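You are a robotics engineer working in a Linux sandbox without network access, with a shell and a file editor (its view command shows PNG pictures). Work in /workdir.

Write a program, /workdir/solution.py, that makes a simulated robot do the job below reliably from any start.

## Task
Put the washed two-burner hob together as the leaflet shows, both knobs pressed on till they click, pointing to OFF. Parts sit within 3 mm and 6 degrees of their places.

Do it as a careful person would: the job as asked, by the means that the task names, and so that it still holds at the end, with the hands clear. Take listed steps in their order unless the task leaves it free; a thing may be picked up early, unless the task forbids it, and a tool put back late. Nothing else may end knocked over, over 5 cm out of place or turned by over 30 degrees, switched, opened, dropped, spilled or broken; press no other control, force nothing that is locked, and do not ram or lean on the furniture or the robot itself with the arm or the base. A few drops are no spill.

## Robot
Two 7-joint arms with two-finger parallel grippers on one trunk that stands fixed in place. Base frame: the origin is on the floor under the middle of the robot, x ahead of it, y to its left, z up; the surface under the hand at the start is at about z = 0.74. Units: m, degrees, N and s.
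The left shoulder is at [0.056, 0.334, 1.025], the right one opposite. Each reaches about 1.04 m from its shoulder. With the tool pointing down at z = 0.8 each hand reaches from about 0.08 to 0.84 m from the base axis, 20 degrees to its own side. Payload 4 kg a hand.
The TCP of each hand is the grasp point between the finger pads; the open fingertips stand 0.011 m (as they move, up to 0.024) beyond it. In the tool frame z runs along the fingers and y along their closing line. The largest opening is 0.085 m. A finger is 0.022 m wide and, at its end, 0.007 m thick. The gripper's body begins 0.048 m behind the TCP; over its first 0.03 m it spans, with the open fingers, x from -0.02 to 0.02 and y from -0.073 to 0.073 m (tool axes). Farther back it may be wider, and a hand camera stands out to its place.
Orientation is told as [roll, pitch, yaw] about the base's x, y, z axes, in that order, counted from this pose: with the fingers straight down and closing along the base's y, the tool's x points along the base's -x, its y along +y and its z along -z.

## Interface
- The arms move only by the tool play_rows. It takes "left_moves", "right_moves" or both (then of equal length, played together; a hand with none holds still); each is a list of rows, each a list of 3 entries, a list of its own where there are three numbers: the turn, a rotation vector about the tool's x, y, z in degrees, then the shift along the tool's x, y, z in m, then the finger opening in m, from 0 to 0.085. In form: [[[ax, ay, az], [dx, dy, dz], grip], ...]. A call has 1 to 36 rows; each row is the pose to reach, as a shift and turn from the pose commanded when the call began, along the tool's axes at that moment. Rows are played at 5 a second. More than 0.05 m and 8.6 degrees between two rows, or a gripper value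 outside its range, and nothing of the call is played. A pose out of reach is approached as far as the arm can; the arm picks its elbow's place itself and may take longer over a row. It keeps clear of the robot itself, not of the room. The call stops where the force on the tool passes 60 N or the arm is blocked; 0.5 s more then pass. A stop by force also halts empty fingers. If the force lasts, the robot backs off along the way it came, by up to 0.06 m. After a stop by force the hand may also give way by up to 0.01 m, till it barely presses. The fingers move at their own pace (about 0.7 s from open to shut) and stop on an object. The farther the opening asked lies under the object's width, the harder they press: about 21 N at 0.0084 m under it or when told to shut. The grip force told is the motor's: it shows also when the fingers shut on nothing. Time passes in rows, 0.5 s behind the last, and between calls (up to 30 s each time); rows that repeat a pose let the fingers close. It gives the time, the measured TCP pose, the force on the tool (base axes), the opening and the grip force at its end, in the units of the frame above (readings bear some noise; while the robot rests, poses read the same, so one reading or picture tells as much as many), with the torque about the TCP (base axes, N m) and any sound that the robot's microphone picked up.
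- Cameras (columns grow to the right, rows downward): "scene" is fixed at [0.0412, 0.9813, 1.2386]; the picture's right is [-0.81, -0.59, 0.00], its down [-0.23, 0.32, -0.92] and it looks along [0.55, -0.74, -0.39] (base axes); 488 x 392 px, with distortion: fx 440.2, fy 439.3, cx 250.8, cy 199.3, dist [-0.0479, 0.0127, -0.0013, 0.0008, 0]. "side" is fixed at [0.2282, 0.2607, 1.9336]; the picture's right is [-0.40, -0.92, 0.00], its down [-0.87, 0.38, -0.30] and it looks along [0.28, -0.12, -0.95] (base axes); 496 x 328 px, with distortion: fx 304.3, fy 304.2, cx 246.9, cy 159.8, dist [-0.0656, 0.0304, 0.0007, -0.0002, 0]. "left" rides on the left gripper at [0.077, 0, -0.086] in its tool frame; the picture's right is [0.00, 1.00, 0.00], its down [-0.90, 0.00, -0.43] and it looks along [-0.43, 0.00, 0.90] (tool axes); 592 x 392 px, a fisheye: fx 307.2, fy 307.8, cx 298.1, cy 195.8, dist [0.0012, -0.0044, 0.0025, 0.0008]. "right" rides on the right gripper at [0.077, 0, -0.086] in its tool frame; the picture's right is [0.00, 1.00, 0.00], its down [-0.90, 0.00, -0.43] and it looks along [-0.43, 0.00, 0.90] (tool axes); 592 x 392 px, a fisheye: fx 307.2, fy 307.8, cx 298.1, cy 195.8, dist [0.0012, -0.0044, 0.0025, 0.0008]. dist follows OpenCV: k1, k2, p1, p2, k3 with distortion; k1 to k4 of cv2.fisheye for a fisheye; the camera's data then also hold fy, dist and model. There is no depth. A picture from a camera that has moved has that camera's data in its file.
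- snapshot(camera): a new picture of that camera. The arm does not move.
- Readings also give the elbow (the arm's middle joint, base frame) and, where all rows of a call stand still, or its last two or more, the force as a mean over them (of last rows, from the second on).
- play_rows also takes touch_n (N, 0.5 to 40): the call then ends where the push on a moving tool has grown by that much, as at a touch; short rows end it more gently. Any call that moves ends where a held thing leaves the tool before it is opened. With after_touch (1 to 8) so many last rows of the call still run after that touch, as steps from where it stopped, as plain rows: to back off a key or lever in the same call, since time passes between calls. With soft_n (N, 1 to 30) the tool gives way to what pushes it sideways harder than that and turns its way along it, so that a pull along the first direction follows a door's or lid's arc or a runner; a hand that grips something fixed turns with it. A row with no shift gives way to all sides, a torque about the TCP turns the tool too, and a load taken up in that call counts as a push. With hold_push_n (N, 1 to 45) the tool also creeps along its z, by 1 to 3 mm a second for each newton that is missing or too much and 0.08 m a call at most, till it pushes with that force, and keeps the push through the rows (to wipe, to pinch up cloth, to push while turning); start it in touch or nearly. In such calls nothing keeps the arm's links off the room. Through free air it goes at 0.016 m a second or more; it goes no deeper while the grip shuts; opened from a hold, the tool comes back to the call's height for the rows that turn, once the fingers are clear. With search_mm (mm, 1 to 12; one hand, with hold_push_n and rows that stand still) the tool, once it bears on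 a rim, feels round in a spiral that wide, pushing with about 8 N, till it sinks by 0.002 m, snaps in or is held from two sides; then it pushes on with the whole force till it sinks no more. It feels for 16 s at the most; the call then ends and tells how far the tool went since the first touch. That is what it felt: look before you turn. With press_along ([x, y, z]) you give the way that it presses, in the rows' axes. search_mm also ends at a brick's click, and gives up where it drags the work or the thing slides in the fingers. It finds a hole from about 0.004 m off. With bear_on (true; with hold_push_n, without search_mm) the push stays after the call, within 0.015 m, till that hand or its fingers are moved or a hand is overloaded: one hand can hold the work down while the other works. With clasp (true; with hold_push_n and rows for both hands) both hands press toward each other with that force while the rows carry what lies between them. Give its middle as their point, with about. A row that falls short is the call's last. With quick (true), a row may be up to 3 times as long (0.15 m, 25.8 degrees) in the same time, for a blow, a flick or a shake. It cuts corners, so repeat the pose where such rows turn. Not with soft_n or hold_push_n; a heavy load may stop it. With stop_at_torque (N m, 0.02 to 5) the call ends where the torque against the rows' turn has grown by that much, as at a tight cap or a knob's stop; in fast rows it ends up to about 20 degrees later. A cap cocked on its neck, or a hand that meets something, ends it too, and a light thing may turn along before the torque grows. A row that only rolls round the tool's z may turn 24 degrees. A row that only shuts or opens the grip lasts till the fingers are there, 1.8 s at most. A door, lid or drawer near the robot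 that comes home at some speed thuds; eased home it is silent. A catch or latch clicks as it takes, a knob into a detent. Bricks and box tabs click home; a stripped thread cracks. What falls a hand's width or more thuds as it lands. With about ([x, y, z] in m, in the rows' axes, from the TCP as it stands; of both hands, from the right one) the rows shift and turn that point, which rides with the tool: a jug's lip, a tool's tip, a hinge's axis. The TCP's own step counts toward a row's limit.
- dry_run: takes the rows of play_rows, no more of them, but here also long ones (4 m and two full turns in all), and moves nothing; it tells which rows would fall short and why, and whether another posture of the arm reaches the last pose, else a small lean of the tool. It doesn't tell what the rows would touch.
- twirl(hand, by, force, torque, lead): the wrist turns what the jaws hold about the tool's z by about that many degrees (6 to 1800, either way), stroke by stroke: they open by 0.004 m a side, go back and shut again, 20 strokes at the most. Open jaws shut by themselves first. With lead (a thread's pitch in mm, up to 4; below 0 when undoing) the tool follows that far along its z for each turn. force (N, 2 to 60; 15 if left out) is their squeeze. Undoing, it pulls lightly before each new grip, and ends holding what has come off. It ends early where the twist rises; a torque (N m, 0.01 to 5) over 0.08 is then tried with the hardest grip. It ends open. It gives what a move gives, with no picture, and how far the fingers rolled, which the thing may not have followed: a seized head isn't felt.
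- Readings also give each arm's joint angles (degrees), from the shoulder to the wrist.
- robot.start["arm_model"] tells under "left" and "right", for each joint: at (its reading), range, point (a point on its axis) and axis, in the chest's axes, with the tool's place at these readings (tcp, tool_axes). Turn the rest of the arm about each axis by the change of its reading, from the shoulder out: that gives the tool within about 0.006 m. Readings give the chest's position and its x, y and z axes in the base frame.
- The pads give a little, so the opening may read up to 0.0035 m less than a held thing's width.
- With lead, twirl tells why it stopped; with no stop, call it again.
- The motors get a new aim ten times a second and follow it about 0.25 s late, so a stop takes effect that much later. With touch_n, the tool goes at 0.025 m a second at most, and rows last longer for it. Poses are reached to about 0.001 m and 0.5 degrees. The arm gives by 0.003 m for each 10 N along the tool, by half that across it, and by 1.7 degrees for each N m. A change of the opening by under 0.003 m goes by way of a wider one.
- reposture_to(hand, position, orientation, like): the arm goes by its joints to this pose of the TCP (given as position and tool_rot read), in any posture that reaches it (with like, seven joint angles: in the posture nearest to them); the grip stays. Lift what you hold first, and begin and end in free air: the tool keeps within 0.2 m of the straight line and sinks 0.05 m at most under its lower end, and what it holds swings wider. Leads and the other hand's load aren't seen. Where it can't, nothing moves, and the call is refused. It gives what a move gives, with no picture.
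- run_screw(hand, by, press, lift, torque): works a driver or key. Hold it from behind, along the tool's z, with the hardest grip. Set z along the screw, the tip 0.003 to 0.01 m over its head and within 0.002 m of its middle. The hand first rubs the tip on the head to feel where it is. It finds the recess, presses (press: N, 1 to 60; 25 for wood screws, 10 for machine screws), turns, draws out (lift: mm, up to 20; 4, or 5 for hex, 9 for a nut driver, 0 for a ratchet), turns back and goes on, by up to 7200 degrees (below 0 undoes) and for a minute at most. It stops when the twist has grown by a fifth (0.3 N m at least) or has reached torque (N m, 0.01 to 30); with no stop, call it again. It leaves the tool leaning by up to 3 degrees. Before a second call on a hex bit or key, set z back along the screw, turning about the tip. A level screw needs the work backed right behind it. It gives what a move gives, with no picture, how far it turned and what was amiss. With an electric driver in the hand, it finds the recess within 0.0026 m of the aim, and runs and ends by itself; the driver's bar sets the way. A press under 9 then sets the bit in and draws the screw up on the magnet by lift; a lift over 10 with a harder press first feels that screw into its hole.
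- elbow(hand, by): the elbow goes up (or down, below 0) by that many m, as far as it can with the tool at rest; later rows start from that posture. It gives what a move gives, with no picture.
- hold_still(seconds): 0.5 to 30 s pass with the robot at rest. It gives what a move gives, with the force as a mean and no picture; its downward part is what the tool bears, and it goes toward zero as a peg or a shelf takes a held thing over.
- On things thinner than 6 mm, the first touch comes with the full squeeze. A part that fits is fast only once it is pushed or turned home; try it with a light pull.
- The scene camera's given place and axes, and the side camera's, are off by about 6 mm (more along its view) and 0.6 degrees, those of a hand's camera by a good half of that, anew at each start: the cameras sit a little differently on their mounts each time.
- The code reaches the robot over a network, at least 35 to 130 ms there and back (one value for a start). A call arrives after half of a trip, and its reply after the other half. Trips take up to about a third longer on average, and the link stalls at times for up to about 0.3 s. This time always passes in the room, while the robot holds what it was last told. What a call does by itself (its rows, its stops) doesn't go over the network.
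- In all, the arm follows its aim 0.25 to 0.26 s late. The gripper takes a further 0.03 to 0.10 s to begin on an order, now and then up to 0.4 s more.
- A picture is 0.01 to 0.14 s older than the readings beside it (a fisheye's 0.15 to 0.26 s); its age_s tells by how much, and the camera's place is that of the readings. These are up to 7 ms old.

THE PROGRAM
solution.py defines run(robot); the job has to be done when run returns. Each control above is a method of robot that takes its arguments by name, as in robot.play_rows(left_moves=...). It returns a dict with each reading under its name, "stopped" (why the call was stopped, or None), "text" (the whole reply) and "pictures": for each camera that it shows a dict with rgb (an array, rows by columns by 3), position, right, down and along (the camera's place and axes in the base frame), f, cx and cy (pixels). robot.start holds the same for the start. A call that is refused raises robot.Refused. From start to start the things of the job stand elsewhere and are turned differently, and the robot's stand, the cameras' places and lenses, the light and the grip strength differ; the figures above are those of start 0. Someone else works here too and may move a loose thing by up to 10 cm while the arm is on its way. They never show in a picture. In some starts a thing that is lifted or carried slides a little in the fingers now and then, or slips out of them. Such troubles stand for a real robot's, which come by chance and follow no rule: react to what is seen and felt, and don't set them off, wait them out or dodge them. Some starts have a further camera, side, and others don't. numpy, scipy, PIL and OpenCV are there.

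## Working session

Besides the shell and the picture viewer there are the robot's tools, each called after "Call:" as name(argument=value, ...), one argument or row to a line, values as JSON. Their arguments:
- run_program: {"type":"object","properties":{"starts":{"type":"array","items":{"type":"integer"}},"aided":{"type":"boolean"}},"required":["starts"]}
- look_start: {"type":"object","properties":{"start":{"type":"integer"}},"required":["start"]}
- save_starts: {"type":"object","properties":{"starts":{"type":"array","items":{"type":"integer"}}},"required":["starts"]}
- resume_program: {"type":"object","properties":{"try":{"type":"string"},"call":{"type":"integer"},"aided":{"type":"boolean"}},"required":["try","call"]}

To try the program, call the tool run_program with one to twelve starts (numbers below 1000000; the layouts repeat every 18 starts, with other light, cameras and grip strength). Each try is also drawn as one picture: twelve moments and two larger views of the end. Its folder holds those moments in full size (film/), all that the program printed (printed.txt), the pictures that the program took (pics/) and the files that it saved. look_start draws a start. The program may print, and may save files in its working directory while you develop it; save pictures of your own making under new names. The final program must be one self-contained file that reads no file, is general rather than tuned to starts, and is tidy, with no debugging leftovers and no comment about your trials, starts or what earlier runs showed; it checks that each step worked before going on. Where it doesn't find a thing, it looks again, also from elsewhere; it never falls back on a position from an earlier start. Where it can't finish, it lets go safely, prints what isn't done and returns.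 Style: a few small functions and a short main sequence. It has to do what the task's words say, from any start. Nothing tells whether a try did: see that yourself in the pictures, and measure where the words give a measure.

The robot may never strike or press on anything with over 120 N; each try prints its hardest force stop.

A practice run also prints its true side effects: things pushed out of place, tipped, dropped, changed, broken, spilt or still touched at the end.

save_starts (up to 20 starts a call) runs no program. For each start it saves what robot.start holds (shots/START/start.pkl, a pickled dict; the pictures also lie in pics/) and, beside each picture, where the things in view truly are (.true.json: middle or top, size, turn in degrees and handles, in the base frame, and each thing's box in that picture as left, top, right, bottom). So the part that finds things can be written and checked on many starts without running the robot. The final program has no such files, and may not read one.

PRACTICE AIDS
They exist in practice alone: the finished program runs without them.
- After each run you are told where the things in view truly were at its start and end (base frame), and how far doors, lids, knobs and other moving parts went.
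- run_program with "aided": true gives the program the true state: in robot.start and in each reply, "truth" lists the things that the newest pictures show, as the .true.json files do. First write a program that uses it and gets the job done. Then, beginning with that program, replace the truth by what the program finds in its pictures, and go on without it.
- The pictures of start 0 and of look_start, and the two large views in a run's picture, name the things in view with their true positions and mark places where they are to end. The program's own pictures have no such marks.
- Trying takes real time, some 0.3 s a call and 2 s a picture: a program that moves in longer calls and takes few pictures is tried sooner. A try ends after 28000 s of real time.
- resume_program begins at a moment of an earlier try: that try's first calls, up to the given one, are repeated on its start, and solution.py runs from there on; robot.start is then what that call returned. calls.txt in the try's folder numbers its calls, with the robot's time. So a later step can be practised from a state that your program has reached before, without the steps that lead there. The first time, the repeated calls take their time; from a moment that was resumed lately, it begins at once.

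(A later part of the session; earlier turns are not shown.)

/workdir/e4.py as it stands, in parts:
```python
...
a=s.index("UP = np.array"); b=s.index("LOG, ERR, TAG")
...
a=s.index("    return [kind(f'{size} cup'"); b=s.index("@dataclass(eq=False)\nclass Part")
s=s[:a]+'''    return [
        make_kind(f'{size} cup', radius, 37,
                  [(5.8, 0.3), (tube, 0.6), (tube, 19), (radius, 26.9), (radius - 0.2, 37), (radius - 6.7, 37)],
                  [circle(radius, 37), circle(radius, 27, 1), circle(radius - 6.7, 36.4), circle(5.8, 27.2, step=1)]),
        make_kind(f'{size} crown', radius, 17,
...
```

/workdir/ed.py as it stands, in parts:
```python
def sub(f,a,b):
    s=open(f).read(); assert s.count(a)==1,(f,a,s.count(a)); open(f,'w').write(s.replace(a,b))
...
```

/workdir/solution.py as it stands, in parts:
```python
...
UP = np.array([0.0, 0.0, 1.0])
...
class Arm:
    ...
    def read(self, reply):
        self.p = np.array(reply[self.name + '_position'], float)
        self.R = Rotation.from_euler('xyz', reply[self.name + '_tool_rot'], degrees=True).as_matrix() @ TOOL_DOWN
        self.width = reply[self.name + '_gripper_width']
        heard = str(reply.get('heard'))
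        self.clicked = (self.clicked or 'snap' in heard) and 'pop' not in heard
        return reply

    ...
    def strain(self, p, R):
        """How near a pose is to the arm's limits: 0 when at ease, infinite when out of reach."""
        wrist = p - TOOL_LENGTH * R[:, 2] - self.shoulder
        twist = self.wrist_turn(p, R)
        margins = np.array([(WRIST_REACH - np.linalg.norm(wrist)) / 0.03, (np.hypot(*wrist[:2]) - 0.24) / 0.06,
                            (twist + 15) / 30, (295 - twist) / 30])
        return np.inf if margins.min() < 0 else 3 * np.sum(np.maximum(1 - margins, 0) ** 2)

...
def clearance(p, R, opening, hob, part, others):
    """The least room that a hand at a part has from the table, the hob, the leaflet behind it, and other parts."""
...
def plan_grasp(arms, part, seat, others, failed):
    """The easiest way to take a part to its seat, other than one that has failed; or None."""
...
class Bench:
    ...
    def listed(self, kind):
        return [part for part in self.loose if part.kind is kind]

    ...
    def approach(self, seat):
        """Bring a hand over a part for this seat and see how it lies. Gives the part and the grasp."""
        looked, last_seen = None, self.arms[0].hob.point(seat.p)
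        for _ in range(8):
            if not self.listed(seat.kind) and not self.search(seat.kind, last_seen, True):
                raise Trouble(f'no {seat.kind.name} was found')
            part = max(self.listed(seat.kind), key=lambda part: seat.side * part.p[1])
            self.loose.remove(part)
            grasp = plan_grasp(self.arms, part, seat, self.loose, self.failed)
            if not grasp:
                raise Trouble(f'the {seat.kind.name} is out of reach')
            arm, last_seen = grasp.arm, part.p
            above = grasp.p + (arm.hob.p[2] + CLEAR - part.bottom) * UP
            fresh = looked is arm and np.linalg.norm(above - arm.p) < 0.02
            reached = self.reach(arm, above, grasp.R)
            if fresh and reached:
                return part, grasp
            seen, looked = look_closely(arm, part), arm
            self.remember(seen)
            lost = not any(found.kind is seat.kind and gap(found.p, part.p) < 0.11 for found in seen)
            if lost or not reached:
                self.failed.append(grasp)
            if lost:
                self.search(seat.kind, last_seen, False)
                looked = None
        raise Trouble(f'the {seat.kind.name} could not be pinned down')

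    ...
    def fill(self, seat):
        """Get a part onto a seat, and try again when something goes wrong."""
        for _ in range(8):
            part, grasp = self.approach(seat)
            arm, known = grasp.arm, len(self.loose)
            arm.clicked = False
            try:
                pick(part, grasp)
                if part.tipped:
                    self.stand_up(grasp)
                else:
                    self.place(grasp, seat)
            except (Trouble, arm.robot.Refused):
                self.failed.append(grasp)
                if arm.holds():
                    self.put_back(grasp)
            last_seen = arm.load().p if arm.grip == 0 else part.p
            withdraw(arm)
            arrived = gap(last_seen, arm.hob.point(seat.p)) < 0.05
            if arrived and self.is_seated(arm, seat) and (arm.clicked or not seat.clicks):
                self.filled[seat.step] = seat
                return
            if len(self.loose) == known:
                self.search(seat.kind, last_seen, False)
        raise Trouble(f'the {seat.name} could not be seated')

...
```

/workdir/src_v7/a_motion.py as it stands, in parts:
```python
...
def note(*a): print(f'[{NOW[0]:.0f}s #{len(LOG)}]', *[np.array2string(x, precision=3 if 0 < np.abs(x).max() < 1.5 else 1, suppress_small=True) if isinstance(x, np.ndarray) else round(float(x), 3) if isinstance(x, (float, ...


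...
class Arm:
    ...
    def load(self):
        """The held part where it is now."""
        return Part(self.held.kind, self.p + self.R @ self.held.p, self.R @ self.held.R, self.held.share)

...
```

```bash
cd /workdir; cat src/e_plan.py; cat src/a_motion.py
```

```text
# ---- Planning a grasp ----

@dataclass
class Handling:
    """How a family of parts is gripped and seated. Lengths in m."""
    offset: float   # of the grip point from the part's axis, along the closing line
    height: float   # of the grip point over the part's foot
    depth: float    # of the fingertips beyond the grip point
    width: float    # between the pads, or 0 for the part's diameter
    lean: int       # the most that the tool may lean about its closing line, in degrees
    seat: float     # the height of the seated part's foot over the hob's top
    entry: float    # how far above that the part first meets its seat
    release: float  # how far above that it is let go, for want of room for the fingers; or 0


HANDLING = {'cup': Handling(0, 0.030, 0.007, 0, 48, -0.030, 0.012, 0),
            'dish': Handling(0.0695, 0.0085, 0.003, 0.0155, 0, -0.010, 0.018, 0.006),
            'crown': Handling(0, 0.0115, 0.005, 0, 24, 0.001, 0.006, 0),
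            'disc': Handling(0, 0.0085, 0.003, 0, 16, 0.013, 0.005, 0),
            'rest': Handling(0.0565, 0.042, 0.005, 0.046, 56, -0.005, 0.014, 0.002),
            'knob': Handling(0, 0.015, 0.006, 0.0325, 16, 0.002, 0.010, 0)}
STEPS = [(family, side) for family in HANDLING for side in ('left', 'right')]


class Seat:
    """The place of one part in the hob's frame, and the turns about the vertical in which it may end there."""

    def __init__(self, hob, family, side):
        self.step, self.side, self.clicks = (family, side), 1 if side == 'left' else -1, family == 'knob'
        self.kind = KINDS.get(family) or KINDS[f'{hob.size(self.side)} {family}']
        self.name = f'{side} {self.kind.name}'
        self.p = (STEM if family == 'knob' else WELL) * [1, self.side, 1] + HANDLING[family].seat * UP
        self.turns = {'knob': [0], 'rest': [45, 135, 225, 315]}.get(family, range(0, 360, 15))

    def holds(self, hob, part):
        """Whether a part sits here."""
        miss = hob.local(part.p) - self.p
        twist = min(abs(wrap(heading(part.R[:, 0]) - hob.yaw - angle)) for angle in self.turns)
        return (np.hypot(*miss[:2]) < 0.0022 and abs(miss[2]) < 0.0025 and slant(part.R) < 3.5
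                and (twist < 4 or not len(self.kind.spokes)))


@dataclass(eq=False)
class Grasp:
    """A way to take a part: the arm, the tool's pose, the opening to come with, and the part's pose to end in."""
    arm: Arm
    p: np.ndarray
    R: np.ndarray
    opening: float
    target: np.ndarray
    final: np.ndarray


def grip_width(kind):
    return HANDLING[kind.family].width or 2 * kind.radius


def grip_poses(part):
    """Pose, opening and cost of each grip: round a part's middle, on a dish's rim, or endwise on a rest's bar."""
    handling, width = HANDLING[part.kind.family], grip_width(part.kind)
    for yaw in range(0, 360, 90 if part.kind.family == 'rest' else 15):
        upright = part.R @ tool_axes(yaw)
        for offset in {handling.offset, -handling.offset}:
            point = part.p + offset * upright[:, 1] + handling.height * part.R[:, 2]
            for lean in range(-min(handling.lean, 16), handling.lean + 1, 8):
                R = upright @ turn([0, 1, 0], lean)
                p = point + (handling.depth - fingertip(width)) * R[:, 2]
                yield p, R, min(width + 0.02, OPEN), (lean / 16) ** 2


def tipped_grip_poses(part):
    """The same for a tipped part, which is gripped with the fingertips' lower corners, closing on a level line."""
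    kind, axis = part.kind, part.R[:, 2]
    for yaw in heading(axis) + np.arange(0, 360, 15):
        across = unit(yaw + 90)
        ahead, behind = (extent(kind, part.R, way) for way in (across, -across))
        point = np.interp((axis @ across) ** 2, [0, 1], [HANDLING[kind.family].height, kind.height / 2]) * axis
        point = part.p + point + ((ahead - behind) / 2 - point @ across) * across
        point[2] = max(point[2] - 0.01, part.bottom + 0.0005)
        for lean, play in product((-40, -24, 0, 24, 40), (0.02, 0.01)):
            R = tool_axes(yaw) @ turn([0, 1, 0], lean)
            p = point - R @ [-0.01 * np.sign(lean), 0, fingertip(grip_width(kind))]
            yield p, R, min(ahead + behind + play, OPEN), (lean / 16) ** 2 + 4 * (play < 0.02)


def endings(arm, part, seat, R):
    """The poses to which a tool with axes R may bring a part: on its seat, or first upright on the hob's corner."""
    if not part.tipped:
        return [(arm.hob.point(seat.p), arm.hob.R @ turn(UP, angle)) for angle in seat.turns]
    corner = arm.hob.point(CORNER * [1, arm.side, 1])
    from_aside = tool_axes(arm.bearing(corner) + arm.side * 100)
    return [(corner, from_aside @ turn([0, 1, 0], lean) @ R.T @ part.R) for lean in range(-24, 81, 8)]


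def hand_spheres(opening):
    """The hand as spheres in the tool's frame: x, y, z and radius."""
    half, tip = opening / 2, fingertip(opening)
    finger = [(0.007, half + 0.004, tip - 0.004, 0.004), (0.005, half + 0.007, tip - 0.013, 0.007),
              (0.005, half + 0.007, tip - 0.03, 0.007), (0.007, half + 0.02, tip - 0.052, 0.013),
              (0.006, 0.03 + 0.66 * half, -0.066, 0.015)]
    return np.array([(a * x, b * y, z, r) for x, y, z, r in finger for a in (-1, 1) for b in (-1, 1)]
                    + [(0, 0, -0.095, 0.045), (0, 0, -0.17, 0.05), (0, 0, -0.25, 0.055), (*CAMERA_IN_TOOL, 0.028)])


def clearance(p, R, opening, hob, part, others):
    """The least room that a hand at a part has from the table, the hob, the leaflet behind it, and other parts."""
    spheres = hand_spheres(opening)
    centres = p + spheres[:, :3] @ R.T
    x, y, z = hob.local(centres).T
    own_floor = 0.02 * (spheres[:, 2] > -0.04)
    on_top = part.bottom > hob.p[2] - WELL_DEPTH / 2
    gaps = [[z + HOB_HEIGHT + own_floor],
            [np.abs(x + 0.02) - 0.147, np.abs(y) - 0.25, z + own_floor * on_top,
             WELL_RADIUS - np.hypot(x, np.abs(y) - WELL[1])],
            [0.89 * (0.16 - x) + 0.45 * (z + HOB_HEIGHT), np.abs(y) - 0.27, z - 0.2]]
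    gaps += [[np.linalg.norm((centres - other.p)[:, :2], axis=1) - other.kind.radius,
              centres[:, 2] - other.p[2] - other.kind.height] for other in others]
    return min(np.min(np.linalg.norm(np.maximum(sides, 0), axis=0) - spheres[:, 3]) for sides in gaps)


def plan_grasp(arms, part, seat, others, failed):
    """The easiest way to take a part to its seat, other than one that has failed; or None."""
    best, best_cost = None, np.inf
    for arm in arms:
        safe = arm.hob.p[2] + CLEAR
        for p, R, opening, cost in tipped_grip_poses(part) if part.tipped else grip_poses(part):
            cost += (arm.strain(p, R) + arm.strain(p + (safe - part.bottom) * UP, R)
                     + 0.002 * abs(arm.wrist_turn(p, R) - arm.wrist_turn(arm.p, arm.R)))
            if cost < best_cost:
                room = clearance(p, R, opening, arm.hob, part, others)
                cost += (max(0.0, 3 - room / 0.005) ** 3 + 50 * (room < 0)
                         + 10 * sum(gap(p, old.p) < 0.02 and np.trace(R.T @ old.R) > 2.85 for old in failed))
            for target, final in endings(arm, part, seat, R) if cost < best_cost else []:
                spin = final @ part.R.T
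                there, axes = target + spin @ (p - part.p), spin @ R
                total = (cost + arm.strain(there, axes) + arm.strain(there + (safe - target[2]) * UP, axes)
                         + 0.003 * abs(arm.wrist_turn(there, axes) - arm.wrist_turn(p, R))
                         + 2 * abs(target[1] - arm.shoulder[1]) + (slant(final) / 12) ** 2)
                if total < best_cost:
                    best, best_cost = Grasp(arm, p, R, opening, target, final), total
    if best: best.cost = best_cost  # DEBUG
    return best
"""Put a two-burner hob together as its leaflet shows: cups, dishes, crowns, discs, pot rests, and the knobs at OFF.

The hand cameras find the hob and its parts by fitting their outlines to the edges in the pictures. Each part is
measured again in the fingers, lowered into its seat by touch, and looked at there. A part that has been moved or has
slipped is searched for, stood up again if it has tipped over, and taken anew.
"""
import pickle  # DEBUG
from contextlib import suppress
from dataclasses import dataclass
from itertools import product

import cv2
import numpy as np
from scipy.ndimage import gaussian_filter1d, map_coordinates, maximum_filter
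from scipy.optimize import least_squares
from scipy.spatial.transform import Rotation

UP = np.array([0.0, 0.0, 1.0])

# The robot. Lengths in m and angles in degrees, here and below.
TOOL_DOWN = np.diag([-1.0, 1.0, -1.0])
OPEN = 0.085
CAMERA_IN_TOOL = np.array([0.077, 0.0, -0.086])
TOOL_LENGTH = 0.31                                  # from the wrist to the TCP
WRIST_REACH = 0.712                                 # from the shoulder
PARKING = np.array([0.33, 0.5, 1.05])               # of the left hand; the right one opposite
USUAL_JOINTS = [-80, 8, -58, 102, 6, 74, 112]
SWING_JOINTS = [-20, 30, -42, 95, 26, 62, 55]       # a posture from which the hand can lean far over

# The hob. Places are in its own frame and on its left side.
TABLE = 0.74
HOB_HEIGHT = 0.066
WELL = np.array([0.0, 0.135, 0.0])
WELL_RADIUS = 0.066
WELL_DEPTH = 0.03
STEM = np.array([-0.134, 0.05, 0.0])
CORNER = np.array([-0.115, 0.18, 0.0])              # a free spot on the top
CLEAR = 0.055                                       # how high over the top a part is carried

# Looking.
CELL = 0.0015                                       # the grid on which parts are looked for
SPANS = (16, 11, 8, 5, 3, 2, 1.5, 1.5)              # how far off an edge is sought, in pixels, round by round
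SLANTS = [(69, 92, 180), (54, 80, 105, 120, 135, 150, 165)]     # how a tipped part may lie: freely, or leaning
SEARCH_SPOTS = [(0.0, 0.135), (-0.13, 0.13), (-0.25, 0.15), (-0.15, 0.38), (0.1, 0.38)]

LOG, ERR, TAG, NOW, TRUTH = [], [], [''], [0], [None]; NOTES = open('notes.txt', 'w')  # DEBUG
def note(*a): print(f'[{NOW[0]:.0f}s #{len(LOG)}]', *[np.array2string(x, precision=3 if 0 < np.abs(x).max() < 1.5 else 1, suppress_small=True) if isinstance(x, np.ndarray) else round(float(x), 3) if isinstance(x, (float, np.floating)) else x for x in a], file=NOTES, flush=True)  # DEBUG


class Trouble(Exception):
    """A step did not go as it should."""


# ---- Poses and motion ----

def wrap(degrees):
    return (degrees + 180.0) % 360.0 - 180.0


def heading(v):
    return np.degrees(np.arctan2(v[1], v[0]))


def unit(degrees):
    return np.array([np.cos(np.radians(degrees)), np.sin(np.radians(degrees)), 0.0])


def turn(axis, degrees):
    return Rotation.from_rotvec(np.asarray(axis) * degrees, degrees=True).as_matrix()


def slant(R):
    """The angle between the z axis of R and the vertical."""
    return np.degrees(np.arctan2(np.hypot(R[0, 2], R[1, 2]), R[2, 2]))


def tool_axes(yaw, lean_x=0.0, lean_y=0.0):
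    """The tool's axes when it is yawed about the vertical and then leant over about a level axis."""
    return turn([lean_x, lean_y, 0.0], 1.0) @ turn(UP, yaw) @ TOOL_DOWN


def yaw_and_lean(R):
    """The inverse of tool_axes."""
    axis = np.array([R[1, 2], -R[0, 2]])
    lean = axis / max(np.linalg.norm(axis), 1e-9) * slant(-R)
    return np.array([heading([R[1, 1] - R[0, 0], -R[0, 1] - R[1, 0]]), *lean])


def at_height(p, z):
    return np.array([p[0], p[1], z])


def fingertip(opening):
    """How far the fingertips stand beyond the TCP."""
    return np.interp(opening, [0.015, 0.03, 0.045, 0.06, 0.085], [0.0242, 0.0236, 0.0219, 0.0189, 0.011])


class Arm:
    """One arm. p and R are the measured pose; aim_p and aim_R the pose last commanded."""

    def __init__(self, robot, name):
        self.robot, self.name = robot, name
        self.side = 1 if name == 'left' else -1
        self.shoulder = np.array(robot.start['chest position']) + robot.start['arm_model'][name]['point'][1]
        self.grip = OPEN
        self.mount, self.hob, self.held, self.parked, self.clicked = np.zeros(6), None, None, False, False
        self.read(robot.start)
        self.aim_p, self.aim_R = self.p, self.R

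    def read(self, reply):
        self.reply = reply  # DEBUG
        NOW[0] = reply['time_s']  # DEBUG
        if reply.get('heard'): note('HEARD', reply.get('heard'))  # DEBUG
        if reply.get('truth'): TRUTH[0] = reply['truth']  # DEBUG
        self.p = np.array(reply[self.name + '_position'], float)
        self.R = Rotation.from_euler('xyz', reply[self.name + '_tool_rot'], degrees=True).as_matrix() @ TOOL_DOWN
        self.width = reply[self.name + '_gripper_width']
        self.force = np.array(reply[self.name + '_force'], float)  # DEBUG
        heard = str(reply.get('heard'))
        self.clicked = (self.clicked or 'snap' in heard) and 'pop' not in heard
        return reply

    def bearing(self, p):
        return heading(np.asarray(p)[:2] - self.shoulder[:2])

    def wrist_turn(self, p, R):
        """The tool's yaw counted from the arm's own bearing, in the sense in which the wrist is free."""
        return (self.side * (yaw_and_lean(R)[0] - self.bearing(p)) + 40) % 360 - 40

    def strain(self, p, R):
        """How near a pose is to the arm's limits: 0 when at ease, infinite when out of reach."""
        wrist = p - TOOL_LENGTH * R[:, 2] - self.shoulder
        twist = self.wrist_turn(p, R)
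        margins = np.array([(WRIST_REACH - np.linalg.norm(wrist)) / 0.03, (np.hypot(*wrist[:2]) - 0.24) / 0.06,
                            (twist + 15) / 30, (295 - twist) / 30])
        return np.inf if margins.min() < 0 else 3 * np.sum(np.maximum(1 - margins, 0) ** 2)

    def angles(self, p, R):
        return np.array([self.bearing(p) + self.side * self.wrist_turn(p, R), *yaw_and_lean(R)[1:]])

    def play(self, poses, **options):
        """Play poses given in the base frame, and keep track of the commanded pose."""
        rows = [[Rotation.from_matrix(self.aim_R.T @ R).as_rotvec(degrees=True).tolist(),
                 (self.aim_R.T @ (p - self.aim_p)).tolist(), self.grip] for p, R in poses]
        reply = self.read(self.robot.play_rows(**{self.name + '_moves': rows}, **options))
        if reply['stopped'] and 'touch_n' not in options: note('STOP', reply['stopped'])  # DEBUG
        self.parked = False
        way = poses[-1][0] - self.aim_p
        if reply['stopped']:
            way = way * ((self.p - self.aim_p) @ way) / max(way @ way, 1e-12)
        self.aim_p, self.aim_R = self.aim_p + way, poses[-1][1]
        ERR.append((self.name, reply['time_s'], np.linalg.norm(way), bool(reply['stopped']), self.p, self.p - self.aim_p, Rotation.from_matrix(self.R @ self.aim_R.T).as_rotvec(degrees=True), reply[self.name + '_joint angles']))  # DEBUG
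        if not self.is_at(self.aim_p, self.aim_R) or 'hold_push_n' in options or 'measured' in (reply['stopped'] or ''):
            if 'hold_push_n' not in options: note('resync', self.name, (self.p - self.aim_p) * 1000, ERR[-1][6])  # DEBUG
            self.aim_p, self.aim_R = self.p, self.R
        return reply['stopped']

    def is_at(self, p, R):
        return np.linalg.norm(self.p - p) < 0.008 and Rotation.from_matrix(self.R @ R.T).magnitude() < 0.035

    def holds(self):
        return self.grip == 0 and self.width > 0.002

    def take(self, part):
        """Note how a part lies in the fingers."""
        self.held = Part(part.kind, (part.p - self.p) @ self.R, self.R.T @ part.R, part.share)

    def load(self):
        """The held part where it is now."""
        return Part(self.held.kind, self.p + self.R @ self.held.p, self.R @ self.held.R, self.held.share)

    def carrying(self, p, R):
        """The tool's pose that brings the held part to a pose."""
        axes = R @ self.held.R.T
        return p - axes @ self.held.p, axes

    def glide(self, p, R=None, step=0.04, **options):
        """Go straight to a pose; tell why the arm stopped early, if it did."""
        p, R = np.asarray(p, float), self.aim_R if R is None else R
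        for _ in range(12):
            p0, a0, a1 = self.aim_p, self.angles(self.aim_p, self.aim_R), self.angles(p, R)
            count = int(max(np.linalg.norm(p - p0) / step, np.linalg.norm(a1 - a0) / 6.5)) + 1
            poses = [(p0 + (p - p0) * t, tool_axes(*(a0 + (a1 - a0) * t)))
                     for t in np.arange(1, min(count, 20) + 1) / count]
            stopped = self.play(poses, **options)
            if stopped or count <= 20:
                return stopped
        return 'out of reach'

    def move(self, p, R=None, **options):
        """Go straight to a pose through free air, and make sure of being there."""
        R = self.aim_R if R is None else R
        stopped = self.glide(p, R, **options)
        if stopped or not self.is_at(p, R):
            raise Trouble(f'the {self.name} arm did not get to {np.round(p, 3)}: {stopped or "out of reach"}')

    def travel(self, p, R, height, **options):
        """Go up to a safe height, across, and down to a pose."""
        if self.aim_p[2] < height - 0.004:
            self.move(at_height(self.aim_p, height), **options)
        self.move(at_height(p, max(height, p[2])), R, **options)
        if p[2] < height:
            self.move(p, R, **options)

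    def reposture(self, p, yaw, like):
        """Go by the joints to a pose with the tool down, in a posture like the one given. Tells whether it could."""
        try:
            self.read(self.robot.reposture_to(hand=self.name, position=p.tolist(), orientation=[0, 0, yaw], like=like))
        except self.robot.Refused:
            note('REFUSED', __import__('sys').exc_info()[1])  # DEBUG
            return False
        self.aim_p, self.aim_R = (p, tool_axes(yaw)) if self.is_at(p, tool_axes(yaw)) else (self.p, self.R)
        return True

    def park(self):
        """Go to the arm's own side, out of the other's way, and into its usual posture."""
        p, yaw = PARKING * [1, self.side, 1], self.side * 90
        self.glide(np.array([min(self.aim_p[0], 0.6), self.aim_p[1], max(self.aim_p[2], 1.0)]))
        if not self.reposture(p, yaw, USUAL_JOINTS):
            self.glide(p, tool_axes(yaw))
        self.parked = True

    def set_grip(self, opening):
        self.grip = float(np.clip(opening, 0, OPEN))
        self.play([(self.aim_p, self.aim_R)])

    def picture(self):
        self.read(self.robot.hold_still(seconds=0.5))
        reply = self.robot.snapshot(camera=self.name)
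        if reply.get('truth'): TRUTH[0] = reply['truth']  # DEBUG
        if reply.get('heard'): note('HEARD in snapshot', reply.get('heard'))  # DEBUG
        shot = reply['pictures'][self.name]
        shot.update(tcp=self.p, R=self.R, width=self.width)
        shot.update(arm=self.name)  # DEBUG
        LOG.append(dict(shot, mount=self.mount, tag=TAG[0], t=self.reply['time_s'], truth=reply.get('truth')))  # DEBUG
        return shot

    def look(self):
        return View(self.picture(), self.mount)

    def viewpoint(self, target, twist, lean, distance):
        """The pose that shows a point ahead of the fingers, with the wrist twisted and leaning out as it can."""
        out, sight = self.bearing(target), CAMERA_IN_TOOL + distance * np.array([-0.31, 0.0, 0.95])
        axes = [turn(unit(out - 90), angle) @ tool_axes(out + self.side * twist)
                for angle in (*range(lean, 50, 5), -5, -15, -25)]
        return min(((target - R @ sight, R) for R in axes), key=lambda pose: max(self.strain(*pose), 2))
```

```bash
cd /workdir; cat mont.py | head -30; python3 - <<'E'
from PIL import Image
import json
fs=['469_left','475_right','482_left','488_right','494_left','501_right','507_left','514_right']
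W=Image.new('RGB',(592*4//2*1,392*2//2*1))
W=Image.new('RGB',(444*4,294*2))
for i,f in enumerate(fs):
    im=Image.open(f'runs/037_start109/pics/{f}.png').resize((444,294))
    W.paste(im,((i%4)*444,(i//4)*294))
    j=json.load(open(f'runs/037_start109/pics/{f}.json'))
    print(f,[round(x,4) for x in j['position']],[round(x,3) for x in j['right']])
W.save('v/s109.png')
E
cat src/b_view.py | sed -n 1,400p | wc -l; cat build.sh; cat summ3.py
```

```text
from PIL import Image, ImageDraw
import numpy as np
def mont(ims, cols, path='v/a.png', labels=None):
    ims=[Image.fromarray(i) if isinstance(i,np.ndarray) else i for i in ims]
    w=max(i.width for i in ims);h=max(i.height for i in ims)
    M=Image.new('RGB',(w*cols,h*((len(ims)+cols-1)//cols)))
    D=ImageDraw.Draw(M)
    for k,i in enumerate(ims):
        M.paste(i.convert('RGB'),(k%cols*w,k//cols*h))
        if labels: D.text((k%cols*w+2,k//cols*h+2),str(labels[k]),fill=(255,0,0))
    M.save(path)
def crop(rgb, cx, cy, hw, hh, s, flip=True):
    im=Image.fromarray(rgb).crop((cx-hw,cy-hh,cx+hw,cy+hh)).resize((int(2*hw*s),int(2*hh*s)),Image.BICUBIC)
    return im.rotate(180) if flip else im
469_left [0.3978, 0.0492, 0.966] [-0.098, 0.995, 0.002]
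475_right [0.4139, 0.0578, 0.9786] [-0.044, 0.999, 0.002]
482_left [0.3987, 0.0568, 0.9654] [-0.056, 0.998, -0.001]
488_right [0.4135, 0.0592, 0.9814] [-0.034, 0.999, 0.005]
494_left [0.3982, 0.0579, 0.9626] [-0.041, 0.999, 0.001]
501_right [0.4115, 0.0565, 0.9793] [-0.054, 0.999, 0.002]
507_left [0.3983, 0.0556, 0.9654] [-0.065, 0.998, 0.002]
514_right [0.4116, 0.0548, 0.9802] [-0.052, 0.999, 0.003]
137
#!/bin/bash
cd /workdir
if [ "$1" = final ]; then
  cat src/*.py | grep -v '# DEBUG' | python -c "import re,sys; sys.stdout.write(re.sub(r'\n{4,}', '\n\n\n', sys.stdin.read()))" > solution.py
else cat src/*.py > solution.py; fi
python -c "import ast;ast.parse(open('solution.py').read())" && wc -l solution.py
import sys,glob,re
from collections import Counter
for d in sorted(glob.glob('runs/'+sys.argv[1]+'*')):
    L=open(d+'/notes.txt').read().splitlines(); out=[]; cur=None
    for l in L:
        l=re.sub(r'np.float64|array','',l)
        if '=====' in l:
            cur=[l.split('===== ')[1],[]]; out.append(cur); continue
        if cur is None: continue
        e=cur[1]; w=l.split('] ',1)[1] if '] ' in l else l
        if w.startswith('INJECT'):
            odd=eval(l[l.index('] [',l.index('INJECT'))+2:]); e.append('INJ'+str(sorted({o[3] for o in odd}))[1:-1])
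        elif w.startswith('TROUBLE'):
            e.append('drop' if 'left the tool' in w or 'slipped' in w else 'moved' if 'no longer' in w else 'reach' if 'out of reach' in w else 'bump' if 'force on' in w or 'met some' in w else 'nohold' if 'get hold' in w else 'askew' if 'askew' in w else 'noin' if 'not go in' in w else w[:60])
        elif w.startswith('search'): e.append('s')
        elif w.startswith('  again'): e.append(('Y' if 'True' in w else 'n')+str(round(float(w.split()[-3]))))
        elif w.startswith('swung'): e.append('swing'+str(round(float(w.split()[1]))))
        elif w.startswith('reach failed'): e.append('REACH')
        elif w.startswith('grip'): e.append('g')
        elif w.startswith('push'): e.append('push')
        elif w.startswith('check'): e.append('c')
        elif w.startswith('STOP') and not re.search('left the tool|it sank',w): e.append(w[:70])
    print('##',d[5:],L[-1].split(']')[0][1:],open(d+'/printed.txt').read().strip().split('Not done')[0][:200].strip())
    for t,e in out:
        if e not in (['g','c'],['c']): print('    ',t+':',' '.join(e)[:400])
```

View /workdir/v/s109.png

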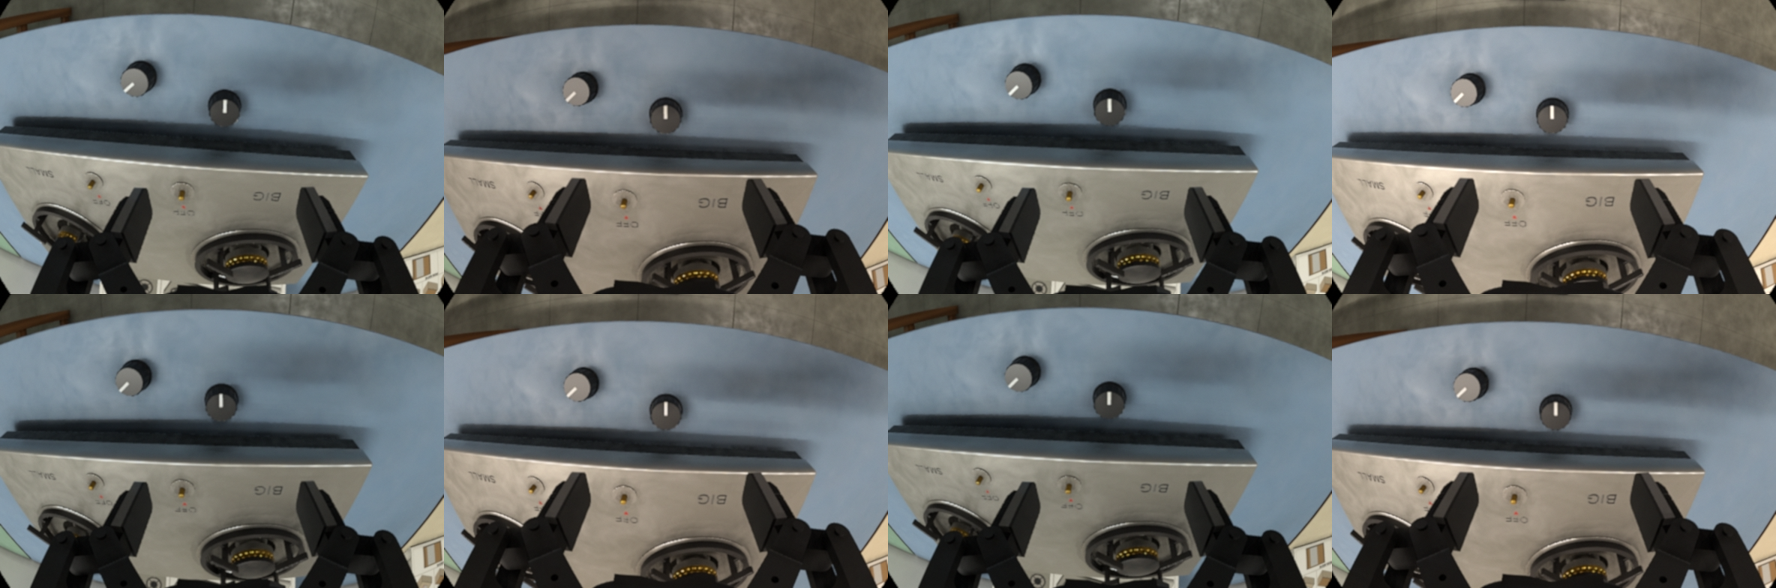

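```bash
cd /workdir; cat ed.py; python3 - <<'E'
exec(open('ed.py').read())
sub(E,'''def plan_grasp(arms, part, seat, others, failed):
    """The easiest way to take a part to its seat, other than one that has failed; or None."""
''','''def plan_grasp(arms, part, seat, others, failed, detour):
    """The easiest way to take a part to its seat, other than one that has failed; or None.

    A grasp that does not lie right under its hand costs a detour more.
    """
''')
sub(E,'''            cost += (arm.strain(p, R) + arm.strain(p + (safe - part.bottom) * UP, R)
                     + 0.002''','''            above = p + (safe - part.bottom) * UP
            cost += (arm.strain(p, R) + arm.strain(above, R) + detour * (not arm.is_near(above))
                     + 0.002''')
sub(A,'''    def holds(self):
        return self.grip''','''    def is_near(self, p):
        return np.linalg.norm(self.p - p) < 0.02

    def holds(self):
        return self.grip''')
sub(F,'''        for _ in range(8):
            if not self.listed(seat.kind)''','''        for looks in range(10):
            if not self.listed(seat.kind)''')
sub(F,'''            grasp = plan_grasp(self.arms, part, seat, self.loose, self.failed)
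''','''            grasp = plan_grasp(self.arms, part, seat, self.loose, self.failed, detour=looks ** 2)
            if seat.clicks: note('costs', looks, part.p * 1000, [(a.name, *[round(float(v), 4) for v in (g.cost, clearance(g.p, g.R, g.opening, a.hob, part, self.loose))]) for a in self.arms for g in [plan_grasp([a], part, seat, self.loose, self.failed, 0)] if g], grasp and grasp.arm.name)  # DEBUG
''')
sub(F,'''looked is arm and np.linalg.norm(above - arm.p) < 0.02''','''looked is arm and arm.is_near(above)''')
E
./build.sh; grep -n "plan_grasp" solution.py | cut -c1-140
```

```text
def sub(f,a,b):
    s=open(f).read(); assert s.count(a)==1,(f,a,s.count(a)); open(f,'w').write(s.replace(a,b))
A,B,C,D,E,F=['src/'+n+'.py' for n in 'a_motion b_view c_parts d_hob e_plan f_job'.split()]
1285 solution.py
843:def plan_grasp(arms, part, seat, others, failed, detour):
1140:            grasp = plan_grasp(self.arms, part, seat, self.loose, self.failed, detour=looks ** 2)
1141:            if seat.clicks: note('costs', looks, part.p * 1000, [(a.name, *[round(float(v), 4) for v in (g.cost, clearance(g.p, g.R, g.
```

```bash
cd /workdir; python3 - <<'E'
exec(open('ed.py').read())
sub(F,'detour=looks ** 2','detour=2 * looks')
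E
./build.sh
```

```text
1285 solution.py
```

Call:
run_program(
  starts=[109],
)

```text
start 109: the program ran to its end; ended at 982 s after 621 calls; force stops 0; side effects: none; picture: runs/038_start109/film.png
truly, at the start (base frame, m): big burner cup middle [0.436, 0.263, 0.758], turned 152.0 degrees; spill dish middle [0.615, 0.354, 0.746], turned -69.0 degrees; big flame crown middle [0.463, -0.13, 0.748], turned -110.0 degrees; big burner disc middle [0.464, 0.374, 0.747], turned -11.0 degrees; pot rest middle [0.835, 0.395, 0.763], turned -104.0 degrees; small burner cup middle [0.46, -0.267, 0.758], turned -69.0 degrees; spill dish middle [0.601, -0.417, 0.746], turned -94.0 degrees; small flame crown middle [0.44, 0.171, 0.748], turned -27.0 degrees; small burner disc middle [0.473, -0.345, 0.747], turned 7.0 degrees; pot rest middle [0.838, -0.486, 0.763], turned -16.0 degrees; control knob middle [0.491, 0.059, 0.751], turned 93.0 degrees; control knob middle [0.463, -0.033, 0.751], turned -140.0 degrees; two-burner hob middle [0.671, -0.027, 0.779], turned -90.0 degrees
truly, at the end (base frame, m): big burner cup middle [0.691, 0.108, 0.794], turned 137.0 degrees; spill dish middle [0.691, 0.107, 0.802], turned -94.0 degrees; big flame crown middle [0.692, 0.108, 0.815], turned -83.0 degrees; big burner disc middle [0.692, 0.109, 0.826], turned 5.0 degrees; pot rest middle [0.691, 0.107, 0.824], turned -90.0 degrees; small burner cup middle [0.691, -0.162, 0.794], turned -73.0 degrees; spill dish middle [0.691, -0.163, 0.802], turned -71.0 degrees; small flame crown middle [0.691, -0.162, 0.815], turned -65.0 degrees; small burner disc middle [0.692, -0.162, 0.826], turned 22.0 degrees; pot rest middle [0.691, -0.162, 0.824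], turned 0.0 degrees; control knob middle [0.557, 0.023, 0.819], turned -90.0 degrees; control knob middle [0.557, -0.077, 0.819], turned -90.0 degrees
```

```bash
cd /workdir; grep -n -A14 "===== left knob" runs/038_start109/notes.txt | cut -c1-260; grep costs runs/038_start109/notes.txt | cut -c1-260; python3 summ3.py 038; for d in runs/037_*; do echo $d $(wc -l < $d/calls.txt) $(tail -1 $d/calls.txt) $(grep -c reposture $d/calls.txt); done; head -5 runs/037_start110/calls.txt; ls runs/037_start110
```

```text
162:[836s #86] ===== left knob
163-[836s #86] costs 0 [489.2  58.7 737.9] [('left', 1.4417, 0.0166), ('right', 1.6395, 0.0179)] left
164-[850s #87] look left [0.489 0.059 0.738] [('knob', 0.92, 95, 0), ('knob', 0.92, 0, 0)]
165-[850s #87] costs 1 [489.2  59.  738.4] [('left', 1.4096, 0.0183), ('right', 1.3848, 0.0126)] left
166-[858s #88] near [-0.328  0.004  0.661] 0.822
167-[861s #88] down False [0.334 0.282 0.402] lean 8.013 twist 35.336 cost 1.41
168-[862s #88] grip 34.0 41.3
169-[872s #89] in hand [-3.4  0.1 -0.3] [ 0.035 -0.42  -0.442] 0.863 w 34.0
170-[875s #90] in hand [0.128 0.275 0.832] [-0.023  0.408  0.131] 0.878 w 34.0
171-[878s #90] above [ 0.7 -0.5 12.8]
172-[881s #90] HEARD snap
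173-[881s #90] seat True [ 0.199 -0.486  0.328] [-0.3  0.2 -0.1]
174-[886s #91] check [ 0.027 -0.198  0.088] [ 0.3   -0.247  0.182] 0.879 []
175-[886s #91] ===== right knob
176-[886s #91] costs 0 [462.2 -32.3 737.9] [('left', 0.9797, 0.0239), ('right', 0.7781, 0.0157)] right
[836s #86] costs 0 [489.2  58.7 737.9] [('left', 1.4417, 0.0166), ('right', 1.6395, 0.0179)] left
[850s #87] costs 1 [489.2  59.  738.4] [('left', 1.4096, 0.0183), ('right', 1.3848, 0.0126)] left
[886s #91] costs 0 [462.2 -32.3 737.9] [('left', 0.9797, 0.0239), ('right', 0.7781, 0.0157)] right
[903s #92] costs 1 [463.5 -31.4 740. ] [('left', 0.985, 0.0212), ('right', 0.7536, 0.0143)] right
## 038_start109 976s #103 
     right dish: moved s g c
     left big disc: g drop s Y172 Y175 g swing55 s Y3 Y1 g drop s Y1 Y1 g push c
     inspect right small disc: c c
runs/037_start108 489 489 788.6 s reposture_to 15
runs/037_start109 468 468 802.5 s reposture_to 22
runs/037_start110 551 551 807.4 s reposture_to 17
runs/037_start111 502 502 750.9 s reposture_to 15
runs/037_start112 505 505 742.3 s reposture_to 15
runs/037_start113 532 532 755.8 s reposture_to 17
runs/037_start114 537 537 763.1 s reposture_to 17
runs/037_start115 483 483 749.7 s reposture_to 17
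runs/037_start116 544 544 819.3 s reposture_to 17
runs/037_start117 480 480 698.9 s reposture_to 15
runs/037_start118 514 514 787.0 s reposture_to 17
runs/037_start119 502 502 747.7 s reposture_to 17
1 0.8 s play_rows
2 5.0 s reposture_to
3 5.8 s play_rows
4 9.1 s reposture_to
5 11.8 s play_rows
calls.txt
film
film.png
pics
printed.txt
solution.py
```

```bash
cd /workdir; python3 - <<'E'
exec(open('ed.py').read())
sub(F,'''            except (Trouble, arm.robot.Refused):
                note('TROUBLE', __import__('sys').exc_info()[1], arm.p)  # DEBUG
''','''            except (Trouble, arm.robot.Refused) as trouble:
                note('TROUBLE', trouble, arm.p)  # DEBUG
                print(f'Trouble with the {seat.name}: {trouble}')
''')
E
./build.sh final; cp -r src src_v8; awk 'length>120' solution.py | wc -l; python3 -m pyflakes solution.py 2>&1 | head; diff <(cat runs/037_start110/solution.py) solution.py
```

```text
1237 solution.py
0
python3.13: No module named pyflakes
148a149,151
>     def is_near(self, p):
>         return np.linalg.norm(self.p - p) < 0.02
> 
823,824c826,830
< def plan_grasp(arms, part, seat, others, failed):
<     """The easiest way to take a part to its seat, other than one that has failed; or None."""
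---
> def plan_grasp(arms, part, seat, others, failed, detour):
>     """The easiest way to take a part to its seat, other than one that has failed; or None.
> 
>     A grasp that does not lie right under its hand costs a detour more.
>     """
829c835,836
<             cost += (arm.strain(p, R) + arm.strain(p + (safe - part.bottom) * UP, R)
---
>             above = p + (safe - part.bottom) * UP
>             cost += (arm.strain(p, R) + arm.strain(above, R) + detour * (not arm.is_near(above))
1093c1100
<         for _ in range(8):
---
>         for looks in range(10):
1098c1105
<             grasp = plan_grasp(self.arms, part, seat, self.loose, self.failed)
---
>             grasp = plan_grasp(self.arms, part, seat, self.loose, self.failed, detour=2 * looks)
1103c1110
<             fresh = looked is arm and np.linalg.norm(above - arm.p) < 0.02
---
>             fresh = looked is arm and arm.is_near(above)
1177c1184,1185
<             except (Trouble, arm.robot.Refused):
---
>             except (Trouble, arm.robot.Refused) as trouble:
>                 print(f'Trouble with the {seat.name}: {trouble}')
```

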